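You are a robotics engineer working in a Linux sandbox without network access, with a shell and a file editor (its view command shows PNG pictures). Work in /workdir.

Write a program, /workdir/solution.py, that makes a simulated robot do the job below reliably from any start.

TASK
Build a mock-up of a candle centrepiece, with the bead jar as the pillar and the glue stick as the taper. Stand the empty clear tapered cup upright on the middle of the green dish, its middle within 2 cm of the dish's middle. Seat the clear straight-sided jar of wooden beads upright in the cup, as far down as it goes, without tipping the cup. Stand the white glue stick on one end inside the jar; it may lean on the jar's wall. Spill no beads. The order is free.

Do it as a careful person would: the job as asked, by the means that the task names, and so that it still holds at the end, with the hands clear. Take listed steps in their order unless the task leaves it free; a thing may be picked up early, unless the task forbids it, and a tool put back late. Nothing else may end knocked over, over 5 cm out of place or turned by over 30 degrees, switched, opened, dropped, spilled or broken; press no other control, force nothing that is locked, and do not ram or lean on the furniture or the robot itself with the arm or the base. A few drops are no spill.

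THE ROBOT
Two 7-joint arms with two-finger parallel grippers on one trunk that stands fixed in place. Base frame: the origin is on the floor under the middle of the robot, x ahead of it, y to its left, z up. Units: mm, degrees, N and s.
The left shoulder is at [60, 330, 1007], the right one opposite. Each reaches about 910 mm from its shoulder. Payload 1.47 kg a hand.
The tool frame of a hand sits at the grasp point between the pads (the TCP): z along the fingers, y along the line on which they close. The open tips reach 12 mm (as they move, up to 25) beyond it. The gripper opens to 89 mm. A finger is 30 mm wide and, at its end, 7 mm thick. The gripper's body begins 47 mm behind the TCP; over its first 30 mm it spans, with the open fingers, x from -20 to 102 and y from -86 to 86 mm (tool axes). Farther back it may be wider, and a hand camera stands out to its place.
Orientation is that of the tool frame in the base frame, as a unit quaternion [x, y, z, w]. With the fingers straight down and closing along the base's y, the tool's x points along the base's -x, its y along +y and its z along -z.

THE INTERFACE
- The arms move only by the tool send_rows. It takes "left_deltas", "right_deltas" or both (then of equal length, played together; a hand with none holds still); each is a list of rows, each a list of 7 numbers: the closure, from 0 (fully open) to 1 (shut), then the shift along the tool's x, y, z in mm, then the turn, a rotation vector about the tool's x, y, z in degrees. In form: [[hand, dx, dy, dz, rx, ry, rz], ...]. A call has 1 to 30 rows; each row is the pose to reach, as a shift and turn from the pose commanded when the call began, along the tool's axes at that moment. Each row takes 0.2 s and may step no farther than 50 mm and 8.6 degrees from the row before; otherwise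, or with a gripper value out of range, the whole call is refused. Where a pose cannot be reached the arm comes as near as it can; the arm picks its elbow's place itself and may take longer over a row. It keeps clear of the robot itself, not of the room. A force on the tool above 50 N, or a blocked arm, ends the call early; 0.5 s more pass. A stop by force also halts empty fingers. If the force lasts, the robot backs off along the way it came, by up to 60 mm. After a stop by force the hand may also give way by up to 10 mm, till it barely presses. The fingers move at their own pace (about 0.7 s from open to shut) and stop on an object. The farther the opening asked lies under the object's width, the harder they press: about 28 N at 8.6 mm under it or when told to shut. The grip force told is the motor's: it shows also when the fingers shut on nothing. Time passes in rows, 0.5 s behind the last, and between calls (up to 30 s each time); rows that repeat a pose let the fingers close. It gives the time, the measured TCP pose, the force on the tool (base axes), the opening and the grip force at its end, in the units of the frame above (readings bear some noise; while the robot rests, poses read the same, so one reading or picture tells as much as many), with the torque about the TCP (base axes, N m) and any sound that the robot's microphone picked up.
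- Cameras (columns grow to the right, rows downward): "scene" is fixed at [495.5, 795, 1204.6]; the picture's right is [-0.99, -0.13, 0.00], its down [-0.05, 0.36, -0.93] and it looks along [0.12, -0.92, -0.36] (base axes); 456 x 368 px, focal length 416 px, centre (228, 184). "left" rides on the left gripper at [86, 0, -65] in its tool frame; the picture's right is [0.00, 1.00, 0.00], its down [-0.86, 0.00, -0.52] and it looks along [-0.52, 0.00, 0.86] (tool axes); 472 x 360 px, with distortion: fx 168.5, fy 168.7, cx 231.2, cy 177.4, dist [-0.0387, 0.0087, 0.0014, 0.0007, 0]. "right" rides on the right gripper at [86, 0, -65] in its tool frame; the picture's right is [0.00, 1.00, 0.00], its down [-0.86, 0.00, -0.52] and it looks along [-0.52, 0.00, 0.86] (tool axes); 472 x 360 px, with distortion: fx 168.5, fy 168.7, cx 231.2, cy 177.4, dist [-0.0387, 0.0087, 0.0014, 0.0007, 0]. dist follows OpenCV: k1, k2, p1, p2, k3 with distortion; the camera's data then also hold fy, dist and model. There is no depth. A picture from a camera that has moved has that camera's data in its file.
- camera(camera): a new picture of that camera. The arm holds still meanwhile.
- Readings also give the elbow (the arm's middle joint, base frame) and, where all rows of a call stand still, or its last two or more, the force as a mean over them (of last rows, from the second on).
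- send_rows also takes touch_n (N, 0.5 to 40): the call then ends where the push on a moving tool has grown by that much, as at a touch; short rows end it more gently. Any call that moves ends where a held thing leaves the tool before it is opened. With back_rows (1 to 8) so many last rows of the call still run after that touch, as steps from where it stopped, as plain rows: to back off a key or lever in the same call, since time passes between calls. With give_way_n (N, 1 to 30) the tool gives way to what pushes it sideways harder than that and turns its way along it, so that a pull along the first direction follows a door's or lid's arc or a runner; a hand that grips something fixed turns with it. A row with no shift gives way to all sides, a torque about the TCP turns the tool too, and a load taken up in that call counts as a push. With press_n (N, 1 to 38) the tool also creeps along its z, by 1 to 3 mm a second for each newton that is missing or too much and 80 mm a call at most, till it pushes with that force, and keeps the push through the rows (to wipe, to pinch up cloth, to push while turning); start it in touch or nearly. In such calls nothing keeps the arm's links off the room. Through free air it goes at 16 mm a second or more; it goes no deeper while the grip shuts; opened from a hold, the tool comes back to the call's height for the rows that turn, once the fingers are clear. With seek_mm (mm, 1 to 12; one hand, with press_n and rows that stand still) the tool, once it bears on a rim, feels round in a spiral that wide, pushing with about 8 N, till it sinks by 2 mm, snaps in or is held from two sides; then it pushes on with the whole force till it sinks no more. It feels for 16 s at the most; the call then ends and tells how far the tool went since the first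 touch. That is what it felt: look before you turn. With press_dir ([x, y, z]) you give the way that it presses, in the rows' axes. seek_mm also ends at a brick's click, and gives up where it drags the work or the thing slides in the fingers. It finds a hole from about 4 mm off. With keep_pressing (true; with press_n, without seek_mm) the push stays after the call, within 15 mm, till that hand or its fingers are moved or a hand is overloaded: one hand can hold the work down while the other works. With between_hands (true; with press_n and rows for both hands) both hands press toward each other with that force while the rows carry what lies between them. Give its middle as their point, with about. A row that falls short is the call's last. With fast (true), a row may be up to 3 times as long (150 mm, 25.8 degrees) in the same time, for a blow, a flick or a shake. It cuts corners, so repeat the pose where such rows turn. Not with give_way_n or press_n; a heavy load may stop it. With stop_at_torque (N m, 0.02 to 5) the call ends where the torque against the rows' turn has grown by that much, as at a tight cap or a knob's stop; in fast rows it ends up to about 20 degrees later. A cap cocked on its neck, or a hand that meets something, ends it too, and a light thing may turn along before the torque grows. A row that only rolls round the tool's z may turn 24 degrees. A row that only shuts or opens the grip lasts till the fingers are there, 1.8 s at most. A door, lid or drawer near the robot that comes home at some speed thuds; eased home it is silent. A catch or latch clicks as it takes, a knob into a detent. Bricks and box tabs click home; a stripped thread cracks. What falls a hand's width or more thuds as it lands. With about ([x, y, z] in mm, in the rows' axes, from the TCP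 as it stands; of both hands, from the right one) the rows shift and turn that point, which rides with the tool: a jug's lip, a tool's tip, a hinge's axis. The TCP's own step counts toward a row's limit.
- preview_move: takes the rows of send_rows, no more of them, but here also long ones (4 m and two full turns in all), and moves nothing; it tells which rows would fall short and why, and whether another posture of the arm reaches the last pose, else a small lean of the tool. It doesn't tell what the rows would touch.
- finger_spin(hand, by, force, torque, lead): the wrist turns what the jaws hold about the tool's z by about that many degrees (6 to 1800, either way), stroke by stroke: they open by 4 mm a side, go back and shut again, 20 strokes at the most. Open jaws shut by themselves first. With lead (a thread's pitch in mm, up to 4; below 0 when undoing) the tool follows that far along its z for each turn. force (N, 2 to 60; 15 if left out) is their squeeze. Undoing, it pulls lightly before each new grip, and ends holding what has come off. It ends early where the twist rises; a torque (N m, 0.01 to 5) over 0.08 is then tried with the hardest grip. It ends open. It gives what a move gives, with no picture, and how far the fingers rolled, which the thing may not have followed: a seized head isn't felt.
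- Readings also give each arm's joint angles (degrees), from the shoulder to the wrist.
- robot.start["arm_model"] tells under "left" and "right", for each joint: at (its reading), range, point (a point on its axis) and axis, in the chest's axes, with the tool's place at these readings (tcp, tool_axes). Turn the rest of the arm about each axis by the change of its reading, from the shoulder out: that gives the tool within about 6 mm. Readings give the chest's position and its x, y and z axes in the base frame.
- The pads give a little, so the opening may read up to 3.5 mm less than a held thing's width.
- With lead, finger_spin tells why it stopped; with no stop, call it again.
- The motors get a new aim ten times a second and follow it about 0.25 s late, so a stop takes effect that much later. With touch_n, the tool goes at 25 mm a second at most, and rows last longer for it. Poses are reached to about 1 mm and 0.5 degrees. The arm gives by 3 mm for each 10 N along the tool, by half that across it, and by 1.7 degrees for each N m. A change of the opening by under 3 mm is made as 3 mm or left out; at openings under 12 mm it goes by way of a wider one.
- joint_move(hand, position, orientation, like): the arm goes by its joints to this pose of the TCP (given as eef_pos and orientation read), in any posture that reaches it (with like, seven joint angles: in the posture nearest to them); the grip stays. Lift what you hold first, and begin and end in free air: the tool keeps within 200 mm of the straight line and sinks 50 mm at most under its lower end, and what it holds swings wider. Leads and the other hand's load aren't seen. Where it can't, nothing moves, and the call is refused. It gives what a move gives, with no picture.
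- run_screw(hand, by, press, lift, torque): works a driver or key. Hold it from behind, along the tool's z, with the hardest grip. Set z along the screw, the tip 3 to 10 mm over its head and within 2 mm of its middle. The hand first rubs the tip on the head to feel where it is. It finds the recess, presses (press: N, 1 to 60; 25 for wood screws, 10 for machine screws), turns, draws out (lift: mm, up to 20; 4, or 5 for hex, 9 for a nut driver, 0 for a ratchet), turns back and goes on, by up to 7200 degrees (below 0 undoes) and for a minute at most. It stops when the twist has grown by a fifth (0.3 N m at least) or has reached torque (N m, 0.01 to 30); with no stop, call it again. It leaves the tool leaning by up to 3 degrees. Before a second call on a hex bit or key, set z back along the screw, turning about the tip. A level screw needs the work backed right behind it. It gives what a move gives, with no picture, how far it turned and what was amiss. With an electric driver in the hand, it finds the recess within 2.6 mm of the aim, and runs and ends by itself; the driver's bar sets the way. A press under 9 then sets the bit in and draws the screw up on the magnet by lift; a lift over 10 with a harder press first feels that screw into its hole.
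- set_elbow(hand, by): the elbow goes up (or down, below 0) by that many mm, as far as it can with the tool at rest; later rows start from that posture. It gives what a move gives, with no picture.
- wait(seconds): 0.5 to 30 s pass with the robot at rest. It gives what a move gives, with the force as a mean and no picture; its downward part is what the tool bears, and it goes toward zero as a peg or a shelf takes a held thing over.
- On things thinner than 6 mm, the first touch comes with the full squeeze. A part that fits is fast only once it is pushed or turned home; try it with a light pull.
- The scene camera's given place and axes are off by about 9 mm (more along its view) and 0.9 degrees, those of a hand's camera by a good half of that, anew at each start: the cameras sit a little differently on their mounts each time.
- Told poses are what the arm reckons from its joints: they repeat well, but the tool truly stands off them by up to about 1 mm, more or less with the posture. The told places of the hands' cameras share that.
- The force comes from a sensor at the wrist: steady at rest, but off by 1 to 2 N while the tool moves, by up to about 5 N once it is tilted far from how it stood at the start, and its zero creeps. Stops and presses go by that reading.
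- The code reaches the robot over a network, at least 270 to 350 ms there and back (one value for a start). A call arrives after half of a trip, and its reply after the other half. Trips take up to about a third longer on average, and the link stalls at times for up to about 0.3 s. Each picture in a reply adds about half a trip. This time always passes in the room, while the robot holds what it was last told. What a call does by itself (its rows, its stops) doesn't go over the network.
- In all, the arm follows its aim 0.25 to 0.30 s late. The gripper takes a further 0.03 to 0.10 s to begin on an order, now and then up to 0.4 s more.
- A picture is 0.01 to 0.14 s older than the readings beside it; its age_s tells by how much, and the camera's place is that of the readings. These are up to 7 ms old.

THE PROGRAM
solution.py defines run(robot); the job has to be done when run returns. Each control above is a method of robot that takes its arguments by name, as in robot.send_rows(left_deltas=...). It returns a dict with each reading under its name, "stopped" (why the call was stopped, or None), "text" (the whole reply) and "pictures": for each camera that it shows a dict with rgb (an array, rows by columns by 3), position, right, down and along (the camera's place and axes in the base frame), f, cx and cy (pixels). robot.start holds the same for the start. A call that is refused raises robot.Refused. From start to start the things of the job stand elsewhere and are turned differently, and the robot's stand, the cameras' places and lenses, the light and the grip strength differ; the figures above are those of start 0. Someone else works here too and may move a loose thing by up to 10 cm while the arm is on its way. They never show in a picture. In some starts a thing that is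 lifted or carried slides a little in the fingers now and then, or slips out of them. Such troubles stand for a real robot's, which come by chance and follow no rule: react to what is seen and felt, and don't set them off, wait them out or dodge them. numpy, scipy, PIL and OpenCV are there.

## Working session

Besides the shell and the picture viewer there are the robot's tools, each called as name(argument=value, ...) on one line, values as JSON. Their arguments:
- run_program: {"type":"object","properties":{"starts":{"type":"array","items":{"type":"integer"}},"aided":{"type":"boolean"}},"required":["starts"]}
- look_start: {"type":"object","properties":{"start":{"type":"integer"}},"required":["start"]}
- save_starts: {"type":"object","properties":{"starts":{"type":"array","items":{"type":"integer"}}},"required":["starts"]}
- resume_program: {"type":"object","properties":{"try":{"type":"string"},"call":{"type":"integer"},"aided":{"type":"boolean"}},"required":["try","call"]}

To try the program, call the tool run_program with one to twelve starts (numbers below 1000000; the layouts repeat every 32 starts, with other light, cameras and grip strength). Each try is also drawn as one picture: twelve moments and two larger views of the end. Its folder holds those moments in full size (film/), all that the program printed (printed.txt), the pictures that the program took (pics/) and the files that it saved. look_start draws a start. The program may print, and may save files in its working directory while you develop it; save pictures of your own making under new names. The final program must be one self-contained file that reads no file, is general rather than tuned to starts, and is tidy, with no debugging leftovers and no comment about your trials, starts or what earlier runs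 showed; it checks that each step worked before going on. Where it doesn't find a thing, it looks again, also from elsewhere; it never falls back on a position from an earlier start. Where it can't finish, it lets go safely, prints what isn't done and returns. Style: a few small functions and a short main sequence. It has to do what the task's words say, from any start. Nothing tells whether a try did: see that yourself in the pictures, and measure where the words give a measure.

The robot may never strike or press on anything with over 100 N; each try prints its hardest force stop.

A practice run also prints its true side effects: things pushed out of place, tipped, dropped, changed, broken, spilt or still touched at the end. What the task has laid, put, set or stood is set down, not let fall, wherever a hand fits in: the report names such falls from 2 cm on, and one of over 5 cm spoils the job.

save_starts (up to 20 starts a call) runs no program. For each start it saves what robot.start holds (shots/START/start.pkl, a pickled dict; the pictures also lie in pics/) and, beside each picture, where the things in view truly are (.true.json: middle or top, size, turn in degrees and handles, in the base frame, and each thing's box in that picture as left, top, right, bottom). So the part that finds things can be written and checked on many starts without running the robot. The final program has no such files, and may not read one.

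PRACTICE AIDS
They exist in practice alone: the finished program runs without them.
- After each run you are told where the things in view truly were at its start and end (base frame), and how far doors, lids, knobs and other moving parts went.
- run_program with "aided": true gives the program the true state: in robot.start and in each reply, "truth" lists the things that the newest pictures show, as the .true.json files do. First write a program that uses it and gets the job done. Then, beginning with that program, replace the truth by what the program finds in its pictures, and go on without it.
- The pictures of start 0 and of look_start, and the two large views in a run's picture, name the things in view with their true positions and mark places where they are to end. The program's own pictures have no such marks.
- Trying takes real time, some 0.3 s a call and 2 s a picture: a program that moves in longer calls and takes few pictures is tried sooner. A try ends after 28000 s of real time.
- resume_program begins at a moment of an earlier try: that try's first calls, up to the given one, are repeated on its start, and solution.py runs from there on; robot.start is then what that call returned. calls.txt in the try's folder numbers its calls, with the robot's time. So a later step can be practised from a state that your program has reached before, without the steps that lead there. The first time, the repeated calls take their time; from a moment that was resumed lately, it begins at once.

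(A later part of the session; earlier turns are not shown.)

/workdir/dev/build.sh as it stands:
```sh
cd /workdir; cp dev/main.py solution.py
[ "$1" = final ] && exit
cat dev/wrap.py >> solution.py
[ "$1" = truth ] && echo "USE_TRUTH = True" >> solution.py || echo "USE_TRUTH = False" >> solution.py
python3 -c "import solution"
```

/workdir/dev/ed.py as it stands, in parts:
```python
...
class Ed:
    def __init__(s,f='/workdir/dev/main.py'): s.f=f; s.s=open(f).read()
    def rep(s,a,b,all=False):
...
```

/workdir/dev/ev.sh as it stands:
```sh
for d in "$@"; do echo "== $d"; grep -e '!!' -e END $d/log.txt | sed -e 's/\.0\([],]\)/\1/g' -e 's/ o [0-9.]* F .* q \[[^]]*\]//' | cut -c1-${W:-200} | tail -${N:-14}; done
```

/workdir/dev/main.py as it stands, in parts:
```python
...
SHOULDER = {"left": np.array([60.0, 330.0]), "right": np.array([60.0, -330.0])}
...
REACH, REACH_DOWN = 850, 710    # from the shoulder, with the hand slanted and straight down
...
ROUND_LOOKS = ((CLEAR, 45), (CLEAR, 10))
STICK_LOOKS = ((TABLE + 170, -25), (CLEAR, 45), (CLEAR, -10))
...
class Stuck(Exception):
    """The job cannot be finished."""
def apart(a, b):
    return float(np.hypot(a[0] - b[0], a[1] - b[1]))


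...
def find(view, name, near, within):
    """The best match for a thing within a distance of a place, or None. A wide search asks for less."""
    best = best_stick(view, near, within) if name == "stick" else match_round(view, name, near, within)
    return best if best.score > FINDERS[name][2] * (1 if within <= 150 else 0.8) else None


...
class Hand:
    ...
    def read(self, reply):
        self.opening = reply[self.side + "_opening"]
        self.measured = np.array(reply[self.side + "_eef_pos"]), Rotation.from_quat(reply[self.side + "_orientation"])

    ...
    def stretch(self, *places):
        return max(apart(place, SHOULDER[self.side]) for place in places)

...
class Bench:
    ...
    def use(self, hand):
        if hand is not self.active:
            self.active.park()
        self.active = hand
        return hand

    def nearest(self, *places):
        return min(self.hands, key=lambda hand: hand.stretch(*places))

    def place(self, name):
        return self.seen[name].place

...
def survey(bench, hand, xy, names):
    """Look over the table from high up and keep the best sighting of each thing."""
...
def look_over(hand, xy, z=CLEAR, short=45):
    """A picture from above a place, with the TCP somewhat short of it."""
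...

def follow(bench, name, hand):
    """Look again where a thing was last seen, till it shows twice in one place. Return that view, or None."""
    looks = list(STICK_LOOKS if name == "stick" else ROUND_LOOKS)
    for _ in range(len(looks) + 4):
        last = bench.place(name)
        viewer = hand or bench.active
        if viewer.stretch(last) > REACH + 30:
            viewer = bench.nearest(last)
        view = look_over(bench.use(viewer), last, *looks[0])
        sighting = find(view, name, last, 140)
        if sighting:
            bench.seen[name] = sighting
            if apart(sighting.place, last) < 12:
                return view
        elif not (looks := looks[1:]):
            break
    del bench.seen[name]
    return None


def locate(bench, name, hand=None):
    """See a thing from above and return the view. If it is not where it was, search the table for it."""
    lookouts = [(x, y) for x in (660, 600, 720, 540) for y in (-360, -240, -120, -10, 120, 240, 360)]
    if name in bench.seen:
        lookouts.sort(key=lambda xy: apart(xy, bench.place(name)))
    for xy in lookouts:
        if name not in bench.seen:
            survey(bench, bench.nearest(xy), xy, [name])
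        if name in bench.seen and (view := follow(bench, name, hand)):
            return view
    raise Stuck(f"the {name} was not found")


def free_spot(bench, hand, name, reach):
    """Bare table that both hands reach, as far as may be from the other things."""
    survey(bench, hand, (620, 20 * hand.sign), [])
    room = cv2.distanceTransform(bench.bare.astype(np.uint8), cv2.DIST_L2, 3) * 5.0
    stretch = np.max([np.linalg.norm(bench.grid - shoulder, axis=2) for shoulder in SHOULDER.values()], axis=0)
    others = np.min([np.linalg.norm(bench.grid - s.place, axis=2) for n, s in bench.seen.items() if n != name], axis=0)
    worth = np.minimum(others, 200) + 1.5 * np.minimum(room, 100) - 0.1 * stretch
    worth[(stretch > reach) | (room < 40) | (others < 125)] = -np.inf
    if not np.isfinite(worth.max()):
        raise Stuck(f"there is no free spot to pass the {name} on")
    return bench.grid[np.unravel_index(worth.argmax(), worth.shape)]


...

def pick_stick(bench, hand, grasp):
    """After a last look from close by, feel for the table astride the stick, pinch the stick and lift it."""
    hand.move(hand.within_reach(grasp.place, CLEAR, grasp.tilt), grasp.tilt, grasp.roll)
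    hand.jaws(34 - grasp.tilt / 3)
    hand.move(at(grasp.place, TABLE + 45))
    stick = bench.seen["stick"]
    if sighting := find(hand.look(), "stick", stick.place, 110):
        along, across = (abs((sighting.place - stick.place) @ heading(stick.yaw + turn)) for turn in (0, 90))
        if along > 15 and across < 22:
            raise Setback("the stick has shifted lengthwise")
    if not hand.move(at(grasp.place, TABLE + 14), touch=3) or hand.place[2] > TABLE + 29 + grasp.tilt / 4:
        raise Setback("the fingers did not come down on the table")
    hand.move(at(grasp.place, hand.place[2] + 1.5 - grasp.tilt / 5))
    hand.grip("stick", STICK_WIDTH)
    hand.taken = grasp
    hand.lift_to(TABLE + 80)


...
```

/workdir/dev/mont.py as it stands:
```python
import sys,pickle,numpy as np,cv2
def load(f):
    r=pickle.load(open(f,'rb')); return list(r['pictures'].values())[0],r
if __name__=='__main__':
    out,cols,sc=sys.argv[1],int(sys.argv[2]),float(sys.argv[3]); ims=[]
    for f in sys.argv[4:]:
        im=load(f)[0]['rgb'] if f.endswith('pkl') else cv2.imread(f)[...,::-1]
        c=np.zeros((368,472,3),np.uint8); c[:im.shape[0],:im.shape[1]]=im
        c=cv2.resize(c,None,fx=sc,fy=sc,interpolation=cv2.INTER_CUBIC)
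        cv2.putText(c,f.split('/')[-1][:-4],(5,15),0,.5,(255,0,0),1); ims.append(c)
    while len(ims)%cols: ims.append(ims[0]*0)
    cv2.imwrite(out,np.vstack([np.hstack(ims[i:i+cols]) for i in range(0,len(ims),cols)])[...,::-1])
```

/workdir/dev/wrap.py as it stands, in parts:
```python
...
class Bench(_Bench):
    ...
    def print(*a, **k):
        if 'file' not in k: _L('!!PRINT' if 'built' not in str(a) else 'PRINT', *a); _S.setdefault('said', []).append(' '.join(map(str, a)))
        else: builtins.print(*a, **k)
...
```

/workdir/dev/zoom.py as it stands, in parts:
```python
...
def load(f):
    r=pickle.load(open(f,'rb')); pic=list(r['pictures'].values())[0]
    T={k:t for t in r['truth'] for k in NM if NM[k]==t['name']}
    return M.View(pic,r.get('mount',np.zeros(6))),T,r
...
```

View /tmp/m.png

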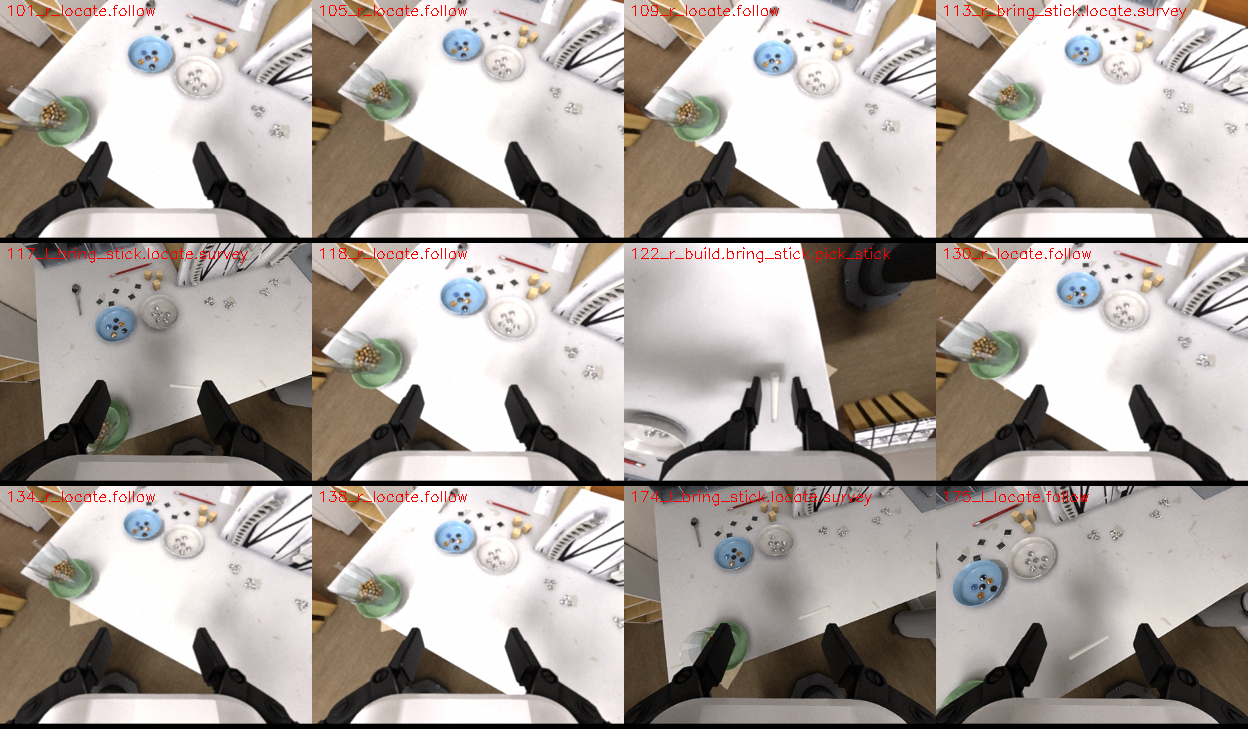

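```bash
cd /workdir && cp dev/main.py dev/main_029.py && python3 - <<'EOF'
p='dev/main.py'
s=open(p).read()
a=s[s.index('def follow(bench, name, hand):'):s.index('def free_spot(')]
b='''def follow(bench, name, hand):
    """Look again where a thing was last seen, till it shows twice in one place. Return that view, or None.
    What this hand's camera does not show, the other's may."""
    viewers = sorted(bench.hands, key=lambda viewer: viewer is not hand)
    looks = [(viewer, look) for viewer in viewers for look in (STICK_LOOKS if name == "stick" else ROUND_LOOKS)]
    for _ in range(len(looks) + 4):
        (viewer, look), last = looks[0], bench.place(name)
        if viewer.stretch(last) <= REACH + 30 or viewer is bench.nearest(last):
            view = look_over(bench.use(viewer), last, *look)
            if sighting := find(view, name, last, 140):
                bench.seen[name] = sighting
                if apart(sighting.place, last) < 12:
                    return view
                continue
        if not (looks := looks[1:]):
            break
    del bench.seen[name]
    return None


def locate(bench, name, hand=None):
    """See a thing from above and return the view. If it is not where it was, search the table with both cameras."""
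    lookouts = [(viewer, (x, y)) for x in (660, 600, 720, 540) for viewer in bench.hands
                for y in range(-360, 361, 120) if viewer.stretch((x, y)) < REACH - 20]
    if name in bench.seen:
        lookouts.sort(key=lambda lookout: (apart(lookout[1], bench.place(name)) // 130, lookout[0].side))
    for viewer, xy in lookouts:
        if name not in bench.seen:
            survey(bench, viewer, xy, [name])
        if name in bench.seen and (view := follow(bench, name, hand or bench.active)):
            return view
    raise Stuck(f"the {name} was not found")


'''
s=s.replace(a,b)
a='''    pick_stick(bench, hand, grasp)
'''
assert a in s
s=s.replace(a,'''    pick_stick(bench, bench.use(hand), grasp)
''')
open(p,'w').write(s)
EOF
grep -n "def pick_stick" -A6 dev/main.py; grep -n "def free_spot" -A4 dev/main.py; awk 'length>120{print FILENAME": "FNR": "length}' dev/main.py
python3 - <<'EOF'
import sys; sys.path.insert(0,'/workdir/dev')
import main as M, numpy as np
L=[(s,(x,y)) for x in (660,600,720,540) for s in M.SHOULDER for y in range(-360,361,120) if M.apart((x,y),M.SHOULDER[s])<830]
print(len(L)); print([l for l in L if l[0]=='left'])
EOF
```

```text
779:def pick_stick(bench, hand, grasp):
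780-    """After a last look from close by, feel for the table astride the stick, pinch the stick and lift it."""
781-    hand.move(hand.within_reach(grasp.place, CLEAR, grasp.tilt), grasp.tilt, grasp.roll)
782-    hand.jaws(34 - grasp.tilt / 3)
783-    hand.move(at(grasp.place, TABLE + 45))
784-    stick = bench.seen["stick"]
785-    if sighting := find(hand.look(), "stick", stick.place, 110):
635:def free_spot(bench, hand, name, reach):
636-    """Bare table that both hands reach, as far as may be from the other things."""
637-    survey(bench, hand, (620, 20 * hand.sign), [])
638-    room = cv2.distanceTransform(bench.bare.astype(np.uint8), cv2.DIST_L2, 3) * 5.0
639-    stretch = np.max([np.linalg.norm(bench.grid - shoulder, axis=2) for shoulder in SHOULDER.values()], axis=0)
46
[('left', (660, -240)), ('left', (660, -120)), ('left', (660, 0)), ('left', (660, 120)), ('left', (660, 240)), ('left', (660, 360)), ('left', (600, -240)), ('left', (600, -120)), ('left', (600, 0)), ('left', (600, 120)), ('left', (600, 240)), ('left', (600, 360)), ('left', (720, -120)), ('left', (720, 0)), ('left', (720, 120)), ('left', (720, 240)), ('left', (720, 360)), ('left', (540, -240)), ('left', (540, -120)), ('left', (540, 0)), ('left', (540, 120)), ('left', (540, 240)), ('left', (540, 360))]
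```

```bash
cd /workdir && for d in runs/02[0-9]_*; do [ -f $d/log.txt ] && echo "$(grep -c 'w140.*MISSED' $d/log.txt) $(grep -c 'locate.survey' $d/log.txt) $d"; done | sort -rn | head -10; bash dev/build.sh dev
```

```text
9 45 runs/029_start126
3 64 runs/020_start31
3 1 runs/029_start129
2 3 runs/020_start27
0 52 runs/021_start42
0 2 runs/029_start127
0 0 runs/029_start251
0 0 runs/029_start219
0 0 runs/029_start187
0 0 runs/029_start155
```

run_program(starts=[126,129,42,31,27,131], aided=true)

```text
start 126: the program ran to its end; ended at 414 s after 195 calls; force stops 0; side effects: none; picture: runs/030_start126/film.png
truly, at the start (base frame, mm): rinsing cup middle [785.0, 21.0, 805.0], turned -177.0 degrees; green dish middle [680.0, 265.0, 773.0], turned 79.0 degrees; bead jar middle [868.0, -117.0, 803.0], turned 141.0 degrees; glue stick middle [680.0, -200.0, 765.0], turned 0.0 degrees
truly, at the end (base frame, mm): rinsing cup middle [683.0, 265.0, 809.0], turned -160.0 degrees; green dish middle [680.0, 265.0, 773.0], turned 79.0 degrees; bead jar middle [683.0, 265.0, 843.0], turned 149.0 degrees; glue stick middle [696.0, 256.0, 859.0], turned 35.0 degrees
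The centrepiece is built.

start 129: the program ran to its end; ended at 330 s after 150 calls; force stops 0; side effects: none; picture: runs/030_start129/film.png
truly, at the start (base frame, mm): rinsing cup middle [683.0, -75.0, 805.0], turned -84.0 degrees; green dish middle [776.0, 236.0, 773.0], turned 24.0 degrees; bead jar middle [870.0, -329.0, 803.0], turned -4.0 degrees; glue stick middle [680.0, -200.0, 765.0], turned 0.0 degrees
truly, at the end (base frame, mm): rinsing cup middle [778.0, 234.0, 809.0], turned -59.0 degrees; green dish middle [776.0, 236.0, 773.0], turned 24.0 degrees; bead jar middle [779.0, 234.0, 842.0], turned 40.0 degrees; glue stick middle [768.0, 239.0, 858.0], turned 11.0 degrees
The centrepiece is built.

start 42: the program ran to its end; ended at 446 s after 285 calls; force stops 0; side effects: none; picture: runs/030_start42/film.png
truly, at the start (base frame, mm): rinsing cup middle [770.0, -71.0, 805.0], turned -10.0 degrees; green dish middle [723.0, 161.0, 773.0], turned 98.0 degrees; bead jar middle [817.0, -282.0, 803.0], turned -22.0 degrees; glue stick middle [680.0, -250.0, 765.0], turned 0.0 degrees
truly, at the end (base frame, mm): rinsing cup middle [728.0, 161.0, 809.0], turned 5.0 degrees; green dish middle [723.0, 161.0, 773.0], turned 98.0 degrees; bead jar middle [728.0, 162.0, 843.0], turned 11.0 degrees; glue stick middle [741.0, 171.0, 859.0], turned 41.0 degrees
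The centrepiece is built.

start 31: the program ran to its end; ended at 408 s after 208 calls; force stops 0; side effects: none; picture: runs/030_start31/film.png
truly, at the start (base frame, mm): rinsing cup middle [742.0, 198.0, 805.0], turned 66.0 degrees; green dish middle [712.0, 330.0, 773.0], turned 3.0 degrees; bead jar middle [751.0, -344.0, 803.0], turned -168.0 degrees; glue stick middle [630.0, -200.0, 765.0], turned 0.0 degrees
truly, at the end (base frame, mm): rinsing cup middle [713.0, 329.0, 809.0], turned 77.0 degrees; green dish middle [712.0, 330.0, 773.0], turned 3.0 degrees; bead jar middle [713.0, 330.0, 843.0], turned -121.0 degrees; glue stick middle [722.0, 320.0, 857.0], turned -160.0 degrees
truly, parts that move: glue gun switch slides from 0 (shut) to 10 (open) mm: 0 at the start, 0 to 0 on the way, 0 at the end
The centrepiece is built.

start 27: the program ran to its end; ended at 300 s after 162 calls; force stops 0; side effects: none; picture: runs/030_start27/film.png
truly, at the start (base frame, mm): rinsing cup middle [626.0, 21.0, 805.0], turned 55.0 degrees; green dish middle [626.0, 317.0, 773.0], turned -80.0 degrees; bead jar middle [623.0, -364.0, 803.0], turned -90.0 degrees; glue stick middle [580.0, -200.0, 765.0], turned 0.0 degrees
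truly, at the end (base frame, mm): rinsing cup middle [628.0, 317.0, 809.0], turned 82.0 degrees; green dish middle [626.0, 317.0, 773.0], turned -80.0 degrees; bead jar middle [627.0, 318.0, 843.0], turned -29.0 degrees; glue stick middle [641.0, 322.0, 860.0], turned -6.0 degrees
The centrepiece is built.

start 131: the program ran to its end; ended at 230 s after 124 calls; force stops 0; side effects: none; picture: runs/030_start131/film.png
truly, at the start (base frame, mm): rinsing cup middle [725.0, -25.0, 805.0], turned -177.0 degrees; green dish middle [590.0, 267.0, 773.0], turned -76.0 degrees; bead jar middle [578.0, 19.0, 803.0], turned 33.0 degrees; glue stick middle [580.0, -200.0, 765.0], turned 0.0 degrees
truly, at the end (base frame, mm): rinsing cup middle [590.0, 269.0, 809.0], turned -156.0 degrees; green dish middle [590.0, 267.0, 773.0], turned -76.0 degrees; bead jar middle [590.0, 269.0, 843.0], turned 33.0 degrees; glue stick middle [573.0, 266.0, 859.0], turned -14.0 degrees
The centrepiece is built.
```

```bash
cd /workdir; W=150 N=14 bash dev/ev.sh runs/030_start* | grep -v END; for s in 126 42; do echo == $s; awk '/ pic /{h=$4; sub(/^[0-9]+_/,"",h); h=substr(h,1,1) " " substr(h,length(h)-5)} /find stick/{print $1,h,$4,$5,$6,$7,$8,$NF}' runs/030_start$s/log.txt | head -34; done
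```

```text
== runs/030_start126
 251.4     find stick w110: None !!MISSED
 271.3 #132 r move/lay_stick/bring_stick [684.3 -46.1 839.7]  rel [-44.1   0.2  39.7] tilt 113 !!SLID stick [ 1.9  0.6 19.4]
 274.4 #133 r move/lay_stick/bring_stick [685.2 -46.2 787.1]  rel [-48.1   0.1  22.4] tilt 90 !!SLID stick [ -4.   -0.  -17.3]
 335.1 #161 l move/stand_stick/bring_stick [692.8  58.2 851.7] stopped in row 11 (left hand): the held thing left the tool; the comma rel [-34.6  -1.5
 335.1 !!PRINT Trying again: the stick slipped out of the fingers.
== runs/030_start129
  87.3 #34 l move/carry/cup_onto_dish [775.6 235.6 883. ]  rel [-17.3   0.   22.3] tilt 3 !!SLID cup [ 4.1 -1.  -0.7]
 307.0 #139 l move/lift_to/stand_stick [ 753.    92.4 1013.7]  rel [-45.7  -0.1  21.8] tilt 41 !!SLID stick [ 0.6 -1.3  2.7]
== runs/030_start131
== runs/030_start27
== runs/030_start31
 237.5 !!MOVED stick [630, -200, 765] -> [713, -220, 766] tilt 90 yaw 0.0 -180.0 move/pick_stick/bring_stick
 244.0 !!PRINT Trying again: the fingers did not shut on the stick.
== runs/030_start42
 398.3     find stick w110: None !!MISSED
== 126
34.6 l survey w210: None    None
40.0 l survey w210: None    None
55.5 r survey w210: ([678.8, -200.1], 90, 0.93) -0.1]
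61.1 r survey w210: None missed   missed
219.6 l follow w140: ([676.8, -201.1], 90, 0.98) -1.1]
238.7 r follow w140: ([677.8, -200.1], 90, 0.98) -0.1]
251.4 r _stick w110: None !!MISSED   !!MISSED
295.3 r follow w140: ([683.0, 0.9], 90, 0.78) -1.1]
309.4 l follow w140: ([683.0, 0.9], 90, 1.01) -1.1]
324.1 l _stick w110: ([685.0, -0.1], 90, 1.0) -2.1]
355.9 l follow w140: ([689.1, 20.9], 78, 1.03) -0.1]
359.1 l follow w140: ([688.7, 19.9], 79, 1.0) -1.1]
373.1 l _stick w110: ([690.8, 20.6], 79, 1.05) -0.4]
== 42
34.6 l survey w210: ([813.4, 324.4], 46, 0.51) wrong
39.6 l survey w210: None    None
57.3 r survey w210: None missed   missed
63.7 r survey w210: ([815.1, -70.5], 173, 0.51) wrong
183.1 l follow w140: None    None
189.1 l follow w140: None    None
192.6 l follow w140: None    None
197.7 l survey w210: None    None
204.1 l survey w210: None    None
208.3 l survey w210: None    None
213.0 l survey w210: None    None
218.5 l survey w210: None    None
222.5 l survey w210: None    None
229.0 l survey w210: None    None
242.7 r survey w210: None    None
248.1 r survey w210: None    None
253.1 r survey w210: None    None
258.0 r survey w210: None    None
272.3 l survey w210: None    None
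277.5 l survey w210: None    None
282.9 l survey w210: None    None
288.9 l survey w210: None    None
294.2 l survey w210: None    None
298.3 l survey w210: None    None
302.2 l survey w210: None    None
313.6 r survey w210: None    None
318.9 r survey w210: None    None
324.4 r survey w210: None    None
330.2 r survey w210: None    None
337.2 r survey w210: None    None
342.6 r survey w210: None    None
358.8 l survey w210: None missed   missed
363.9 l survey w210: ([679.7, -254.1], 90, 0.58) -4.1]
369.9 l follow w140: ([678.7, -251.1], 90, 0.94) -1.1]
```

```bash
cd /workdir && cp dev/main.py dev/main_031.py && bash dev/build.sh final && python3 -c "import solution; print('ok')" && cmp solution.py dev/main.py
```

```text
ok
```

run_program(starts=[300,301,302,303,304,305,306,307,308,309,310,311], aided=false)

```text
start 300: the program ran to its end; ended at 352 s after 149 calls; force stops 0; side effects: none; picture: runs/031_start300/film.png
truly, at the start (base frame, mm): rinsing cup middle [723.0, 107.0, 805.0], turned 2.0 degrees; green dish middle [681.0, 287.0, 773.0], turned -108.0 degrees; bead jar middle [805.0, -127.0, 803.0], turned 79.0 degrees; glue stick middle [630.0, -150.0, 765.0], turned 0.0 degrees
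truly, at the end (base frame, mm): rinsing cup middle [679.0, 284.0, 809.0], turned 17.0 degrees; green dish middle [681.0, 287.0, 773.0], turned -108.0 degrees; bead jar middle [679.0, 283.0, 843.0], turned 99.0 degrees; glue stick middle [680.0, 268.0, 858.0], turned 6.0 degrees
The centrepiece is built.

start 301: the program ran to its end; ended at 301 s after 132 calls; force stops 0; side effects: none; picture: runs/031_start301/film.png
truly, at the start (base frame, mm): rinsing cup middle [715.0, -17.0, 805.0], turned -174.0 degrees; green dish middle [739.0, 279.0, 773.0], turned -123.0 degrees; bead jar middle [723.0, -185.0, 803.0], turned -174.0 degrees; glue stick middle [630.0, -200.0, 765.0], turned 0.0 degrees
truly, at the end (base frame, mm): rinsing cup middle [738.0, 281.0, 809.0], turned -151.0 degrees; green dish middle [739.0, 279.0, 773.0], turned -123.0 degrees; bead jar middle [738.0, 281.0, 843.0], turned -156.0 degrees; glue stick middle [727.0, 270.0, 861.0], turned -3.0 degrees
Trying again: the cup is no longer there.
The centrepiece is built.

start 302: the program ran to its end; ended at 283 s after 120 calls; force stops 0; side effects: none; picture: runs/031_start302/film.png
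truly, at the start (base frame, mm): rinsing cup middle [621.0, 55.0, 805.0], turned -75.0 degrees; green dish middle [691.0, 206.0, 773.0], turned 63.0 degrees; bead jar middle [767.0, -273.0, 803.0], turned 24.0 degrees; glue stick middle [630.0, -200.0, 765.0], turned 0.0 degrees
truly, at the end (base frame, mm): rinsing cup middle [692.0, 206.0, 809.0], turned -62.0 degrees; green dish middle [691.0, 206.0, 773.0], turned 63.0 degrees; bead jar middle [692.0, 206.0, 843.0], turned 60.0 degrees; glue stick middle [676.0, 212.0, 858.0], turned 104.0 degrees
Trying again: the fingers did not shut on the stick.
The centrepiece is built.

start 303: the program ran to its end; ended at 237 s after 106 calls; force stops 0; side effects: none; picture: runs/031_start303/film.png
truly, at the start (base frame, mm): rinsing cup middle [684.0, 4.0, 805.0], turned 44.0 degrees; green dish middle [700.0, 208.0, 773.0], turned -137.0 degrees; bead jar middle [768.0, -351.0, 803.0], turned 127.0 degrees; glue stick middle [630.0, -250.0, 765.0], turned 0.0 degrees
truly, at the end (base frame, mm): rinsing cup middle [700.0, 207.0, 809.0], turned 66.0 degrees; green dish middle [700.0, 208.0, 773.0], turned -137.0 degrees; bead jar middle [700.0, 206.0, 843.0], turned 168.0 degrees; glue stick middle [692.0, 191.0, 859.0], turned 33.0 degrees
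Trying again: the cup is no longer there.
The centrepiece is built.

start 304: the program ran to its end; ended at 221 s after 91 calls; force stops 0; side effects: none; picture: runs/031_start304/film.png
truly, at the start (base frame, mm): rinsing cup middle [691.0, -35.0, 805.0], turned -15.0 degrees; green dish middle [724.0, 183.0, 773.0], turned 167.0 degrees; bead jar middle [860.0, -337.0, 803.0], turned -46.0 degrees; glue stick middle [680.0, -200.0, 765.0], turned 0.0 degrees
truly, at the end (base frame, mm): rinsing cup middle [726.0, 183.0, 809.0], turned 3.0 degrees; green dish middle [724.0, 183.0, 773.0], turned 167.0 degrees; bead jar middle [725.0, 183.0, 843.0], turned -8.0 degrees; glue stick middle [712.0, 172.0, 861.0], turned 50.0 degrees
The centrepiece is built.

start 305: the program ran to its end; ended at 302 s after 135 calls; force stops 0; side effects: none; picture: runs/031_start305/film.png
truly, at the start (base frame, mm): rinsing cup middle [699.0, -16.0, 805.0], turned 147.0 degrees; green dish middle [697.0, 201.0, 773.0], turned -3.0 degrees; bead jar middle [717.0, -178.0, 803.0], turned 72.0 degrees; glue stick middle [630.0, -200.0, 765.0], turned 0.0 degrees
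truly, at the end (base frame, mm): rinsing cup middle [698.0, 201.0, 809.0], turned 167.0 degrees; green dish middle [697.0, 201.0, 773.0], turned -3.0 degrees; bead jar middle [698.0, 202.0, 843.0], turned 73.0 degrees; glue stick middle [683.0, 211.0, 859.0], turned 92.0 degrees
Trying again: the fingers did not shut on the stick.
The centrepiece is built.

start 306: the program ran to its end; ended at 1683 s after 1229 calls; force stops 0; side effects: none; picture: runs/031_start306/film.png
truly, at the start (base frame, mm): rinsing cup middle [771.0, 63.0, 805.0], turned -17.0 degrees; green dish middle [674.0, 314.0, 773.0], turned -173.0 degrees; bead jar middle [811.0, -108.0, 803.0], turned -24.0 degrees; glue stick middle [680.0, -200.0, 765.0], turned 0.0 degrees
truly, at the end (base frame, mm): rinsing cup middle [673.0, 315.0, 809.0], turned 2.0 degrees; green dish middle [674.0, 314.0, 773.0], turned -173.0 degrees; bead jar middle [674.0, 315.0, 843.0], turned -17.0 degrees; glue stick middle [625.0, 173.0, 765.0], turned -104.0 degrees
Trying again: the stick slipped out of the fingers.
Stopping: the stick was not found. Not in place: stick.

start 307: the program ran to its end; ended at 361 s after 159 calls; force stops 0; side effects: none; picture: runs/031_start307/film.png
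truly, at the start (base frame, mm): rinsing cup middle [661.0, -28.0, 805.0], turned 46.0 degrees; green dish middle [695.0, 268.0, 773.0], turned -51.0 degrees; bead jar middle [806.0, -197.0, 803.0], turned 6.0 degrees; glue stick middle [680.0, -150.0, 765.0], turned 0.0 degrees
truly, at the end (base frame, mm): rinsing cup middle [695.0, 265.0, 809.0], turned 71.0 degrees; green dish middle [695.0, 268.0, 773.0], turned -51.0 degrees; bead jar middle [694.0, 265.0, 843.0], turned 18.0 degrees; glue stick middle [681.0, 272.0, 857.0], turned 30.0 degrees
The centrepiece is built.

start 308: the program ran to its end; ended at 239 s after 108 calls; force stops 0; side effects: none; picture: runs/031_start308/film.png
truly, at the start (base frame, mm): rinsing cup middle [632.0, 79.0, 805.0], turned -85.0 degrees; green dish middle [608.0, 356.0, 773.0], turned -20.0 degrees; bead jar middle [725.0, -80.0, 803.0], turned 71.0 degrees; glue stick middle [580.0, -150.0, 765.0], turned 0.0 degrees
truly, at the end (base frame, mm): rinsing cup middle [607.0, 355.0, 809.0], turned 25.0 degrees; green dish middle [608.0, 356.0, 773.0], turned -20.0 degrees; bead jar middle [606.0, 355.0, 842.0], turned 81.0 degrees; glue stick middle [591.0, 352.0, 858.0], turned 6.0 degrees
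Trying again: the cup slipped out of the fingers.
The centrepiece is built.

start 309: the program ran to its end; ended at 274 s after 125 calls; force stops 0; side effects: none; picture: runs/031_start309/film.png
truly, at the start (base frame, mm): rinsing cup middle [704.0, 28.0, 805.0], turned 176.0 degrees; green dish middle [731.0, 197.0, 773.0], turned -54.0 degrees; bead jar middle [781.0, -370.0, 803.0], turned 88.0 degrees; glue stick middle [630.0, -200.0, 765.0], turned 0.0 degrees
truly, at the end (base frame, mm): rinsing cup middle [729.0, 198.0, 809.0], turned -166.0 degrees; green dish middle [731.0, 197.0, 773.0], turned -54.0 degrees; bead jar middle [729.0, 198.0, 843.0], turned 134.0 degrees; glue stick middle [744.0, 192.0, 859.0], turned 36.0 degrees
truly, parts that move: glue gun switch slides from 0 (shut) to 10 (open) mm: 0 at the start, 0 to 0 on the way, 0 at the end; glue gun trigger slides from 0 (shut) to 14 (open) mm: -0 at the start, -0 to -0 on the way, -0 at the end
The centrepiece is built.

start 310: the program ran to its end; ended at 228 s after 101 calls; force stops 0; side effects: none; picture: runs/031_start310/film.png
truly, at the start (base frame, mm): rinsing cup middle [673.0, 27.0, 805.0], turned 177.0 degrees; green dish middle [684.0, 233.0, 773.0], turned 136.0 degrees; bead jar middle [698.0, -196.0, 803.0], turned 96.0 degrees; glue stick middle [630.0, -200.0, 765.0], turned 0.0 degrees
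truly, at the end (base frame, mm): rinsing cup middle [687.0, 236.0, 809.0], turned -162.0 degrees; green dish middle [684.0, 233.0, 773.0], turned 136.0 degrees; bead jar middle [687.0, 236.0, 842.0], turned 100.0 degrees; glue stick middle [674.0, 225.0, 859.0], turned 26.0 degrees
The centrepiece is built.

start 311: the program ran to its end; ended at 219 s after 92 calls; force stops 0; side effects: none; picture: runs/031_start311/film.png
truly, at the start (base frame, mm): rinsing cup middle [763.0, -64.0, 805.0], turned -21.0 degrees; green dish middle [737.0, 161.0, 773.0], turned 78.0 degrees; bead jar middle [694.0, -264.0, 803.0], turned -158.0 degrees; glue stick middle [630.0, -200.0, 765.0], turned 0.0 degrees
truly, at the end (base frame, mm): rinsing cup middle [739.0, 162.0, 809.0], turned -6.0 degrees; green dish middle [737.0, 161.0, 773.0], turned 78.0 degrees; bead jar middle [739.0, 161.0, 843.0], turned -129.0 degrees; glue stick middle [724.0, 152.0, 859.0], turned 21.0 degrees
The centrepiece is built.
```

```bash
cd /workdir; python3 - <<'EOF'
import glob,json
fs=sorted(glob.glob('/workdir/runs/031_start306/pics/*.json'),key=lambda f:int(f.split('/')[-1].split('_')[0]))
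print(len(fs))
for f in fs[28:75]:
    d=json.load(open(f)); print(f.split('/')[-1][:-5], d['position'], [round(x,2) for x in d['along']])
EOF
ls runs/031_start306/film; sed -n 100,150p runs/031_start306/calls.txt | awk '{printf "%s:%s:%s ", $1,$2,substr($4,1,3)}'
```

```text
808
059_left [741.4, 72.0, 1068.6] [0.23, -0.08, -0.97]
060_left [741.4, 72.2, 1068.6] [0.23, -0.08, -0.97]
061_left [741.4, 72.2, 1068.6] [0.23, -0.08, -0.97]
062_left [741.4, 72.2, 1068.6] [0.23, -0.08, -0.97]
065_left [744.9, 72.0, 987.8] [0.23, -0.08, -0.97]
066_left [744.9, 72.0, 988.0] [0.23, -0.08, -0.97]
073_left [688.8, 312.3, 990.3] [0.24, -0.0, -0.97]
074_left [688.9, 312.4, 990.3] [0.24, -0.0, -0.97]
084_left [644.3, 313.6, 1067.2] [0.24, -0.0, -0.97]
085_left [644.2, 313.8, 1067.1] [0.24, -0.0, -0.97]
086_left [644.3, 313.8, 1067.2] [0.24, -0.0, -0.97]
087_left [644.3, 313.8, 1067.2] [0.24, -0.0, -0.97]
090_left [579.6, 315.4, 1067.0] [0.24, -0.0, -0.97]
091_left [579.7, 315.3, 1067.2] [0.24, -0.0, -0.97]
092_left [579.8, 315.3, 1067.2] [0.24, -0.0, -0.97]
093_left [579.8, 315.3, 1067.1] [0.24, -0.0, -0.97]
098_right [633.3, -13.1, 1096.7] [0.21, 0.11, -0.97]
099_right [633.3, -13.1, 1096.8] [0.21, 0.11, -0.97]
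100_right [633.3, -13.2, 1096.8] [0.21, 0.11, -0.97]
101_right [633.3, -13.1, 1096.8] [0.21, 0.11, -0.97]
103_right [782.7, -116.3, 1066.9] [0.23, 0.07, -0.97]
104_right [782.7, -116.5, 1066.8] [0.23, 0.07, -0.97]
105_right [782.7, -116.4, 1066.7] [0.23, 0.07, -0.97]
106_right [782.7, -116.4, 1066.7] [0.23, 0.07, -0.97]
109_right [783.9, -117.6, 996.6] [0.23, 0.07, -0.97]
110_right [783.9, -117.6, 997.0] [0.23, 0.07, -0.97]
111_right [783.9, -117.6, 997.0] [0.23, 0.07, -0.97]
112_right [783.9, -117.6, 996.9] [0.23, 0.07, -0.97]
129_left [644.9, 313.5, 1067.3] [0.24, -0.01, -0.97]
130_left [644.5, 313.6, 1067.3] [0.24, -0.01, -0.97]
131_left [644.5, 313.6, 1067.4] [0.24, -0.01, -0.97]
132_left [644.6, 313.6, 1067.4] [0.24, -0.01, -0.97]
134_left [579.3, 315.2, 1067.5] [0.24, -0.01, -0.97]
137_left [693.8, 10.9, 1066.5] [0.21, -0.1, -0.97]
138_left [693.8, 11.0, 1066.6] [0.21, -0.1, -0.97]
139_left [693.8, 11.0, 1066.6] [0.21, -0.1, -0.97]
140_left [693.8, 11.0, 1066.6] [0.21, -0.1, -0.97]
142_left [695.4, 12.3, 996.9] [0.21, -0.1, -0.97]
143_left [695.4, 12.3, 997.2] [0.21, -0.1, -0.97]
144_left [695.4, 12.3, 997.3] [0.22, -0.1, -0.97]
145_left [695.4, 12.3, 997.2] [0.21, -0.1, -0.97]
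149_left [735.8, -7.5, 952.3] [0.22, -0.1, -0.97]
150_left [735.8, -7.5, 952.3] [0.22, -0.1, -0.97]
151_left [735.8, -7.5, 952.3] [0.22, -0.1, -0.97]
152_left [735.8, -7.5, 952.3] [0.22, -0.1, -0.97]
158_left [686.2, 306.7, 1071.1] [0.21, -0.1, -0.97]
159_left [686.4, 305.8, 1071.0] [0.21, -0.1, -0.97]
00_0s.png
01_48s.png
02_97s.png
03_156s.png
04_245s.png
05_390s.png
06_603s.png
07_748s.png
08_929s.png
09_1147s.png
10_1411s.png
11_1683s.png
100:155.3:sen 101:156.4:joi 102:157.5:sen 103:158.5:joi 104:161.0:sen 105:161.3:cam 106:161.8:cam 107:162.4:cam 108:162.9:cam 109:164.6:sen 110:164.9:cam 111:168.4:sen 112:168.7:cam 113:169.2:cam 114:169.7:cam 115:170.3:cam 116:172.0:sen 117:172.3:cam 118:172.8:cam 119:173.4:cam 120:173.9:cam 121:177.6:sen 122:179.1:sen 123:179.4:cam 124:179.9:cam 125:180.4:cam 126:181.0:cam 127:182.8:sen 128:185.8:sen 129:187.5:sen 130:189.9:sen 131:190.3:cam 132:190.8:cam 133:191.3:cam 134:191.8:cam 135:193.1:sen 136:193.4:cam 137:193.9:cam 138:194.4:cam 139:195.7:sen 140:199.8:sen 141:201.1:sen 142:202.6:sen 143:203.8:sen 144:207.3:sen 145:211.4:joi 146:213.9:sen 147:214.2:cam 148:214.7:cam 149:215.2:cam 150:215.8:cam 
```

```bash
cd /workdir && python3 - <<'EOF'
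import glob,json
fs=sorted(glob.glob('/workdir/runs/031_start306/pics/*.json'),key=lambda f:int(f.split('/')[-1].split('_')[0]))
last=None; out=[]
for f in fs[75:330]:
    d=json.load(open(f)); p=[round(x/5)*5 for x in d['position']]
    if last is None or max(abs(a-b) for a,b in zip(p,last))>6: out.append(f.split('/')[-1][:-5]+' '+str(p).replace(' ',''))
    last=p
print('; '.join(out))
EOF
```

```text
160_left [685,305,1070]; 176_left [645,315,1065]; 182_left [515,-220,1035]; 188_left [465,-165,1065]; 193_left [500,-205,1065]; 201_right [525,-170,1040]; 208_right [460,-195,1065]; 213_right [580,-240,1065]; 219_right [635,-235,1070]; 226_left [550,-255,1095]; 232_left [710,-225,1035]; 241_right [635,-15,1100]; 246_right [720,-190,1035]; 254_right [680,-70,870]; 275_left [645,315,1065]; 280_left [720,-20,1040]; 289_left [680,135,870]; 306_left [645,315,1065]; 312_left [770,140,1035]; 315_left [700,160,1065]; 320_left [755,145,1065]; 324_right [765,175,1035]; 331_right [705,135,1065]; 336_right [750,170,1065]; 344_left [675,235,1095]; 349_left [735,115,1095]; 354_left [660,160,1035]; 359_left [595,180,1065]; 362_left [650,165,1065]; 370_right [655,200,1040]; 376_right [605,155,1065]; 381_right [645,190,1070]; 386_right [525,125,1065]; 394_left [735,235,1100]; 401_right [670,130,1095]; 406_right [540,80,1035]; 413_right [490,35,1065]; 418_right [530,70,1065]; 425_left [545,35,1035]; 431_left [485,70,1065]; 437_left [530,40,1065]; 444_right [675,250,1095]; 449_right [560,185,1035]; 455_right [695,190,1035]; 462_right [640,145,1065]; 467_right [680,180,1065]; 472_right [560,125,1065]; 479_left [580,90,1035]; 486_left [515,120,1070]; 491_left [565,95,1065]; 498_right [735,130,1100]; 503_right [610,75,1035]; 509_right [550,35,1065]; 515_right [610,155,1065]; 520_right [655,190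,1065]; 525_right [525,140,1065]; 532_left [540,105,1035]; 538_left [480,135,1065]; 542_left [630,170,1065]; 548_left [680,155,1070]; 553_left [675,-10,1095]; 558_left [675,360,1095]; 563_left [615,-10,1095]; 568_left [615,115,1100]; 573_left [705,150,1035]; 580_left [640,170,1065]
```

```bash
cd /workdir && P=runs/031_start306/pics; python3 dev/mont.py /tmp/m.png 3 0.9 $P/289_left.png $P/306_left.png $P/315_left.png $P/354_left.png $P/359_left.png $P/362_left.png $P/376_right.png $P/542_left.png $P/568_left.png
```

```text
(no output)
```

View /tmp/m.png

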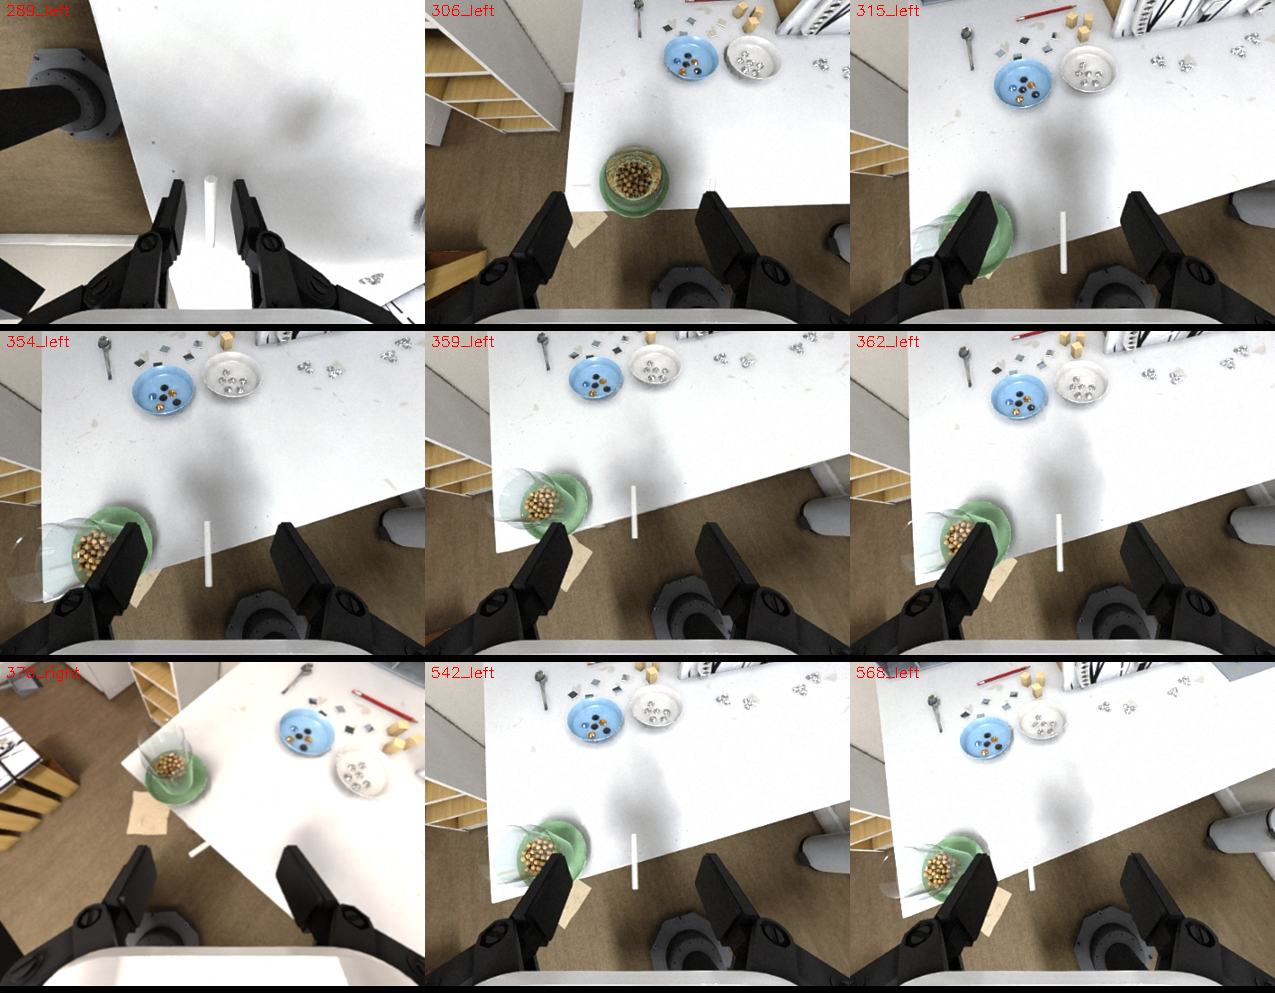

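```bash
cd /workdir && cat > dev/slips.py <<'EOF'
import glob,re,pickle,numpy as np,os
from scipy.spatial.transform import Rotation as R
rows=[]
for f in sorted(glob.glob('runs/01[3-9]_*/log.txt')+glob.glob('runs/0[2-9][0-9]_*/log.txt')):
    d=os.path.dirname(f); L=open(f).read().splitlines(); n=int(d.split('start')[1])
    s=pickle.load(open(f'shots/{n%32}/start.pkl','rb'))
    pick=None
    for i,l in enumerate(L):
        m=re.search(r'^\s*([\d.]+) #(\d+) (\w) (\S+) \[(.*?)\] o',l)
        if m and 'jaws/grip/pick_stick' in l: pick=np.array(m[5].split(),float); tp=float(m[1])
        if 'PRINT Trying again: the stick slipped' in l:
            k=i-1
            while not (m:=re.search(r'^\s*([\d.]+) #(\d+) (\w) (\S+) \[(.*?)\] o',L[k])): k-=1
            p=np.array(m[5].split(),float); side=m[3]
            # rest place: first later pkl whose truth has the stick
            rest=None
            for l2 in L[i:]:
                mm=re.search(r' pic (\S+)',l2)
                if mm and os.path.exists(d+'/'+mm[1]+'.pkl'):
                    t=[t for t in pickle.load(open(d+'/'+mm[1]+'.pkl','rb'))['truth'] if t['name']=='glue stick']
                    if t: rest=np.array(t[0]['centre'],float); break
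            if rest is None: print(d,'no rest'); continue
            sh=np.array([60,330 if side=='l' else -330]); o=(p[:2]-sh)/np.linalg.norm(p[:2]-sh)
            off=rest[:2]-p[:2]
            rows.append(1)
            print(d[5:].replace('_start',':'),side,m[4].split('/')[1][:7],'dt %.1f'%(float(m[1])-tp),'dxy %3.0f'%np.linalg.norm(p[:2]-pick[:2]),'hand',p.round().astype(int),'rest',rest.astype(int),'out %4.0f side %4.0f'%(off@o,off@[-o[1],o[0]]))
print(len(rows))
EOF
python3 dev/slips.py
```

```text
014:22 r lift_to dt 1.8 dxy   1 hand [ 630 -153  840] rest [ 632 -190  766] out  -10 side  -36
014:23 r stand_s dt 4.7 dxy  63 hand [662 -98 862] rest [ 660 -154  766] out  -22 side  -51
020:12 l lift_to dt 1.6 dxy   1 hand [674  50 841] rest [674   5 766] out   19 side  -41
020:59 l stand_s dt 10.2 dxy 260 hand [647 101 893] rest [647  62 766] out   14 side  -36
020:59 l stand_s dt 5.0 dxy  35 hand [694 128 871] rest [697 106 766] out   10 side  -20
020:59 l lift_to dt 1.5 dxy   0 hand [730 149 840] rest [704 102 766] out  -12 side  -52
021:37 r stand_s dt 7.8 dxy 190 hand [697  23 902] rest [732  37 766] out   37 side   -4
021:40 r stand_s dt 6.8 dxy 174 hand [725  65 894] rest [730  50 766] out   -3 side  -15
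021:40 l lay_sti dt 3.2 dxy  40 hand [684   0 840] rest [702  16 766] out    8 side   23
021:40 l lift_to dt 1.7 dxy   1 hand [671 -21 840] rest [697  10 766] out    7 side   40
021:43 l stand_s dt 11.8 dxy 373 hand [627 218 901] rest [641 207 766] out   16 side   -8
022:51 l stand_s dt 2.4 dxy   1 hand [681  47 840] rest [684  11 766] out   18 side  -32
022:57 r lay_sti dt 11.4 dxy 116 hand [670 -47 840] rest [667 -12 766] out   12 side   32
022:58 r stand_s dt 5.0 dxy  88 hand [669 -27 875] rest [669 -68 766] out  -18 side  -36
023:33 l stand_s dt 5.2 dxy  31 hand [709  64 864] rest [708  24 766] out   14 side  -37
023:33 r lay_sti dt 6.6 dxy  28 hand [684 -46 806] rest [684  -3 766] out   17 side   40
023:33 l stand_s dt 5.9 dxy  46 hand [717  69 872] rest [723  -5 766] out   33 side  -67
023:33 l stand_s dt 5.9 dxy  42 hand [717  69 872] rest [740   2 766] out   46 side  -54
023:33 l stand_s dt 5.7 dxy  33 hand [717  41 860] rest [704   4 766] out    3 side  -39
023:33 l stand_s dt 6.1 dxy  45 hand [721  72 874] rest [720  14 766] out   20 side  -54
023:62 r lift_to dt 1.8 dxy   1 hand [ 679 -154  840] rest [ 679 -189  766] out  -10 side  -34
023:62 l stand_s dt 5.3 dxy  23 hand [696  65 859] rest [698  21 766] out   19 side  -40
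023:62 l stand_s dt 7.8 dxy  42 hand [741  95 884] rest [739  66 766] out    8 side  -28
029:125 l stand_s dt 5.1 dxy  39 hand [706  82 859] rest [696  30 766] out    9 side  -52
029:125 l lift_to dt 1.5 dxy   0 hand [709  75 840] rest [698  34 766] out    4 side  -42
029:125 l stand_s dt 7.8 dxy  77 hand [759 140 889] rest [756 115 766] out    3 side  -25
029:126 l stand_s dt 5.5 dxy  26 hand [697  62 861] rest [703  24 766] out   20 side  -33
029:155 l stand_s dt 4.9 dxy  43 hand [ 587 -111  848] rest [ 582 -164  766] out   30 side  -44
029:155 l stand_s dt 6.2 dxy 108 hand [613 -13 865] rest [632 -59 766] out   40 side  -30
029:155 l stand_s dt 9.1 dxy 155 hand [680 138 898] rest [690 123 766] out   14 side  -12
029:219 l stand_s dt 5.6 dxy  92 hand [599 -64 858] rest [ 609 -110  766] out   36 side  -31
029:251 l stand_s dt 6.8 dxy 155 hand [618  -3 871] rest [636 -63 766] out   47 side  -42
030:126 l stand_s dt 4.7 dxy  15 hand [693  58 852] rest [691  21 766] out   13 side  -35
33
```

```bash
cd /workdir && python3 - <<'EOF'
import glob,json
fs=sorted(glob.glob('/workdir/runs/031_start306/pics/*.json'),key=lambda f:int(f.split('/')[-1].split('_')[0]))
names=[f.split('/')[-1][:-5] for f in fs if not f.split('/')[-1].startswith('000')]
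calls=[l.split() for l in open('/workdir/runs/031_start306/calls.txt')]
k=0
out=[]
for c in calls:
    if c[3]=='camera': n=names[k]; k+=1
    else: n=c[3][:4]
    out.append((int(c[0]),c[1],n))
i=[j for j,o in enumerate(out) if o[2]=='289_left'][0]
print(out[i-4:i+20])
EOF
```

```text
[(246, '368.4', 'send'), (247, '372.9', 'send'), (248, '374.4', 'send'), (249, '376.4', 'send'), (250, '376.8', '289_left'), (251, '377.3', '290_left'), (252, '377.8', '291_left'), (253, '378.4', '292_left'), (254, '381.6', 'send'), (255, '382.6', 'send'), (256, '384.1', 'send'), (257, '385.7', 'send'), (258, '390.4', 'send'), (259, '395.2', 'send'), (260, '397.1', 'send'), (261, '398.3', 'send'), (262, '400.0', 'send'), (263, '403.6', 'send'), (264, '404.7', 'join'), (265, '407.2', 'send'), (266, '407.5', '306_left'), (267, '408.0', '307_left'), (268, '408.6', '308_left'), (269, '409.1', '309_left')]
```

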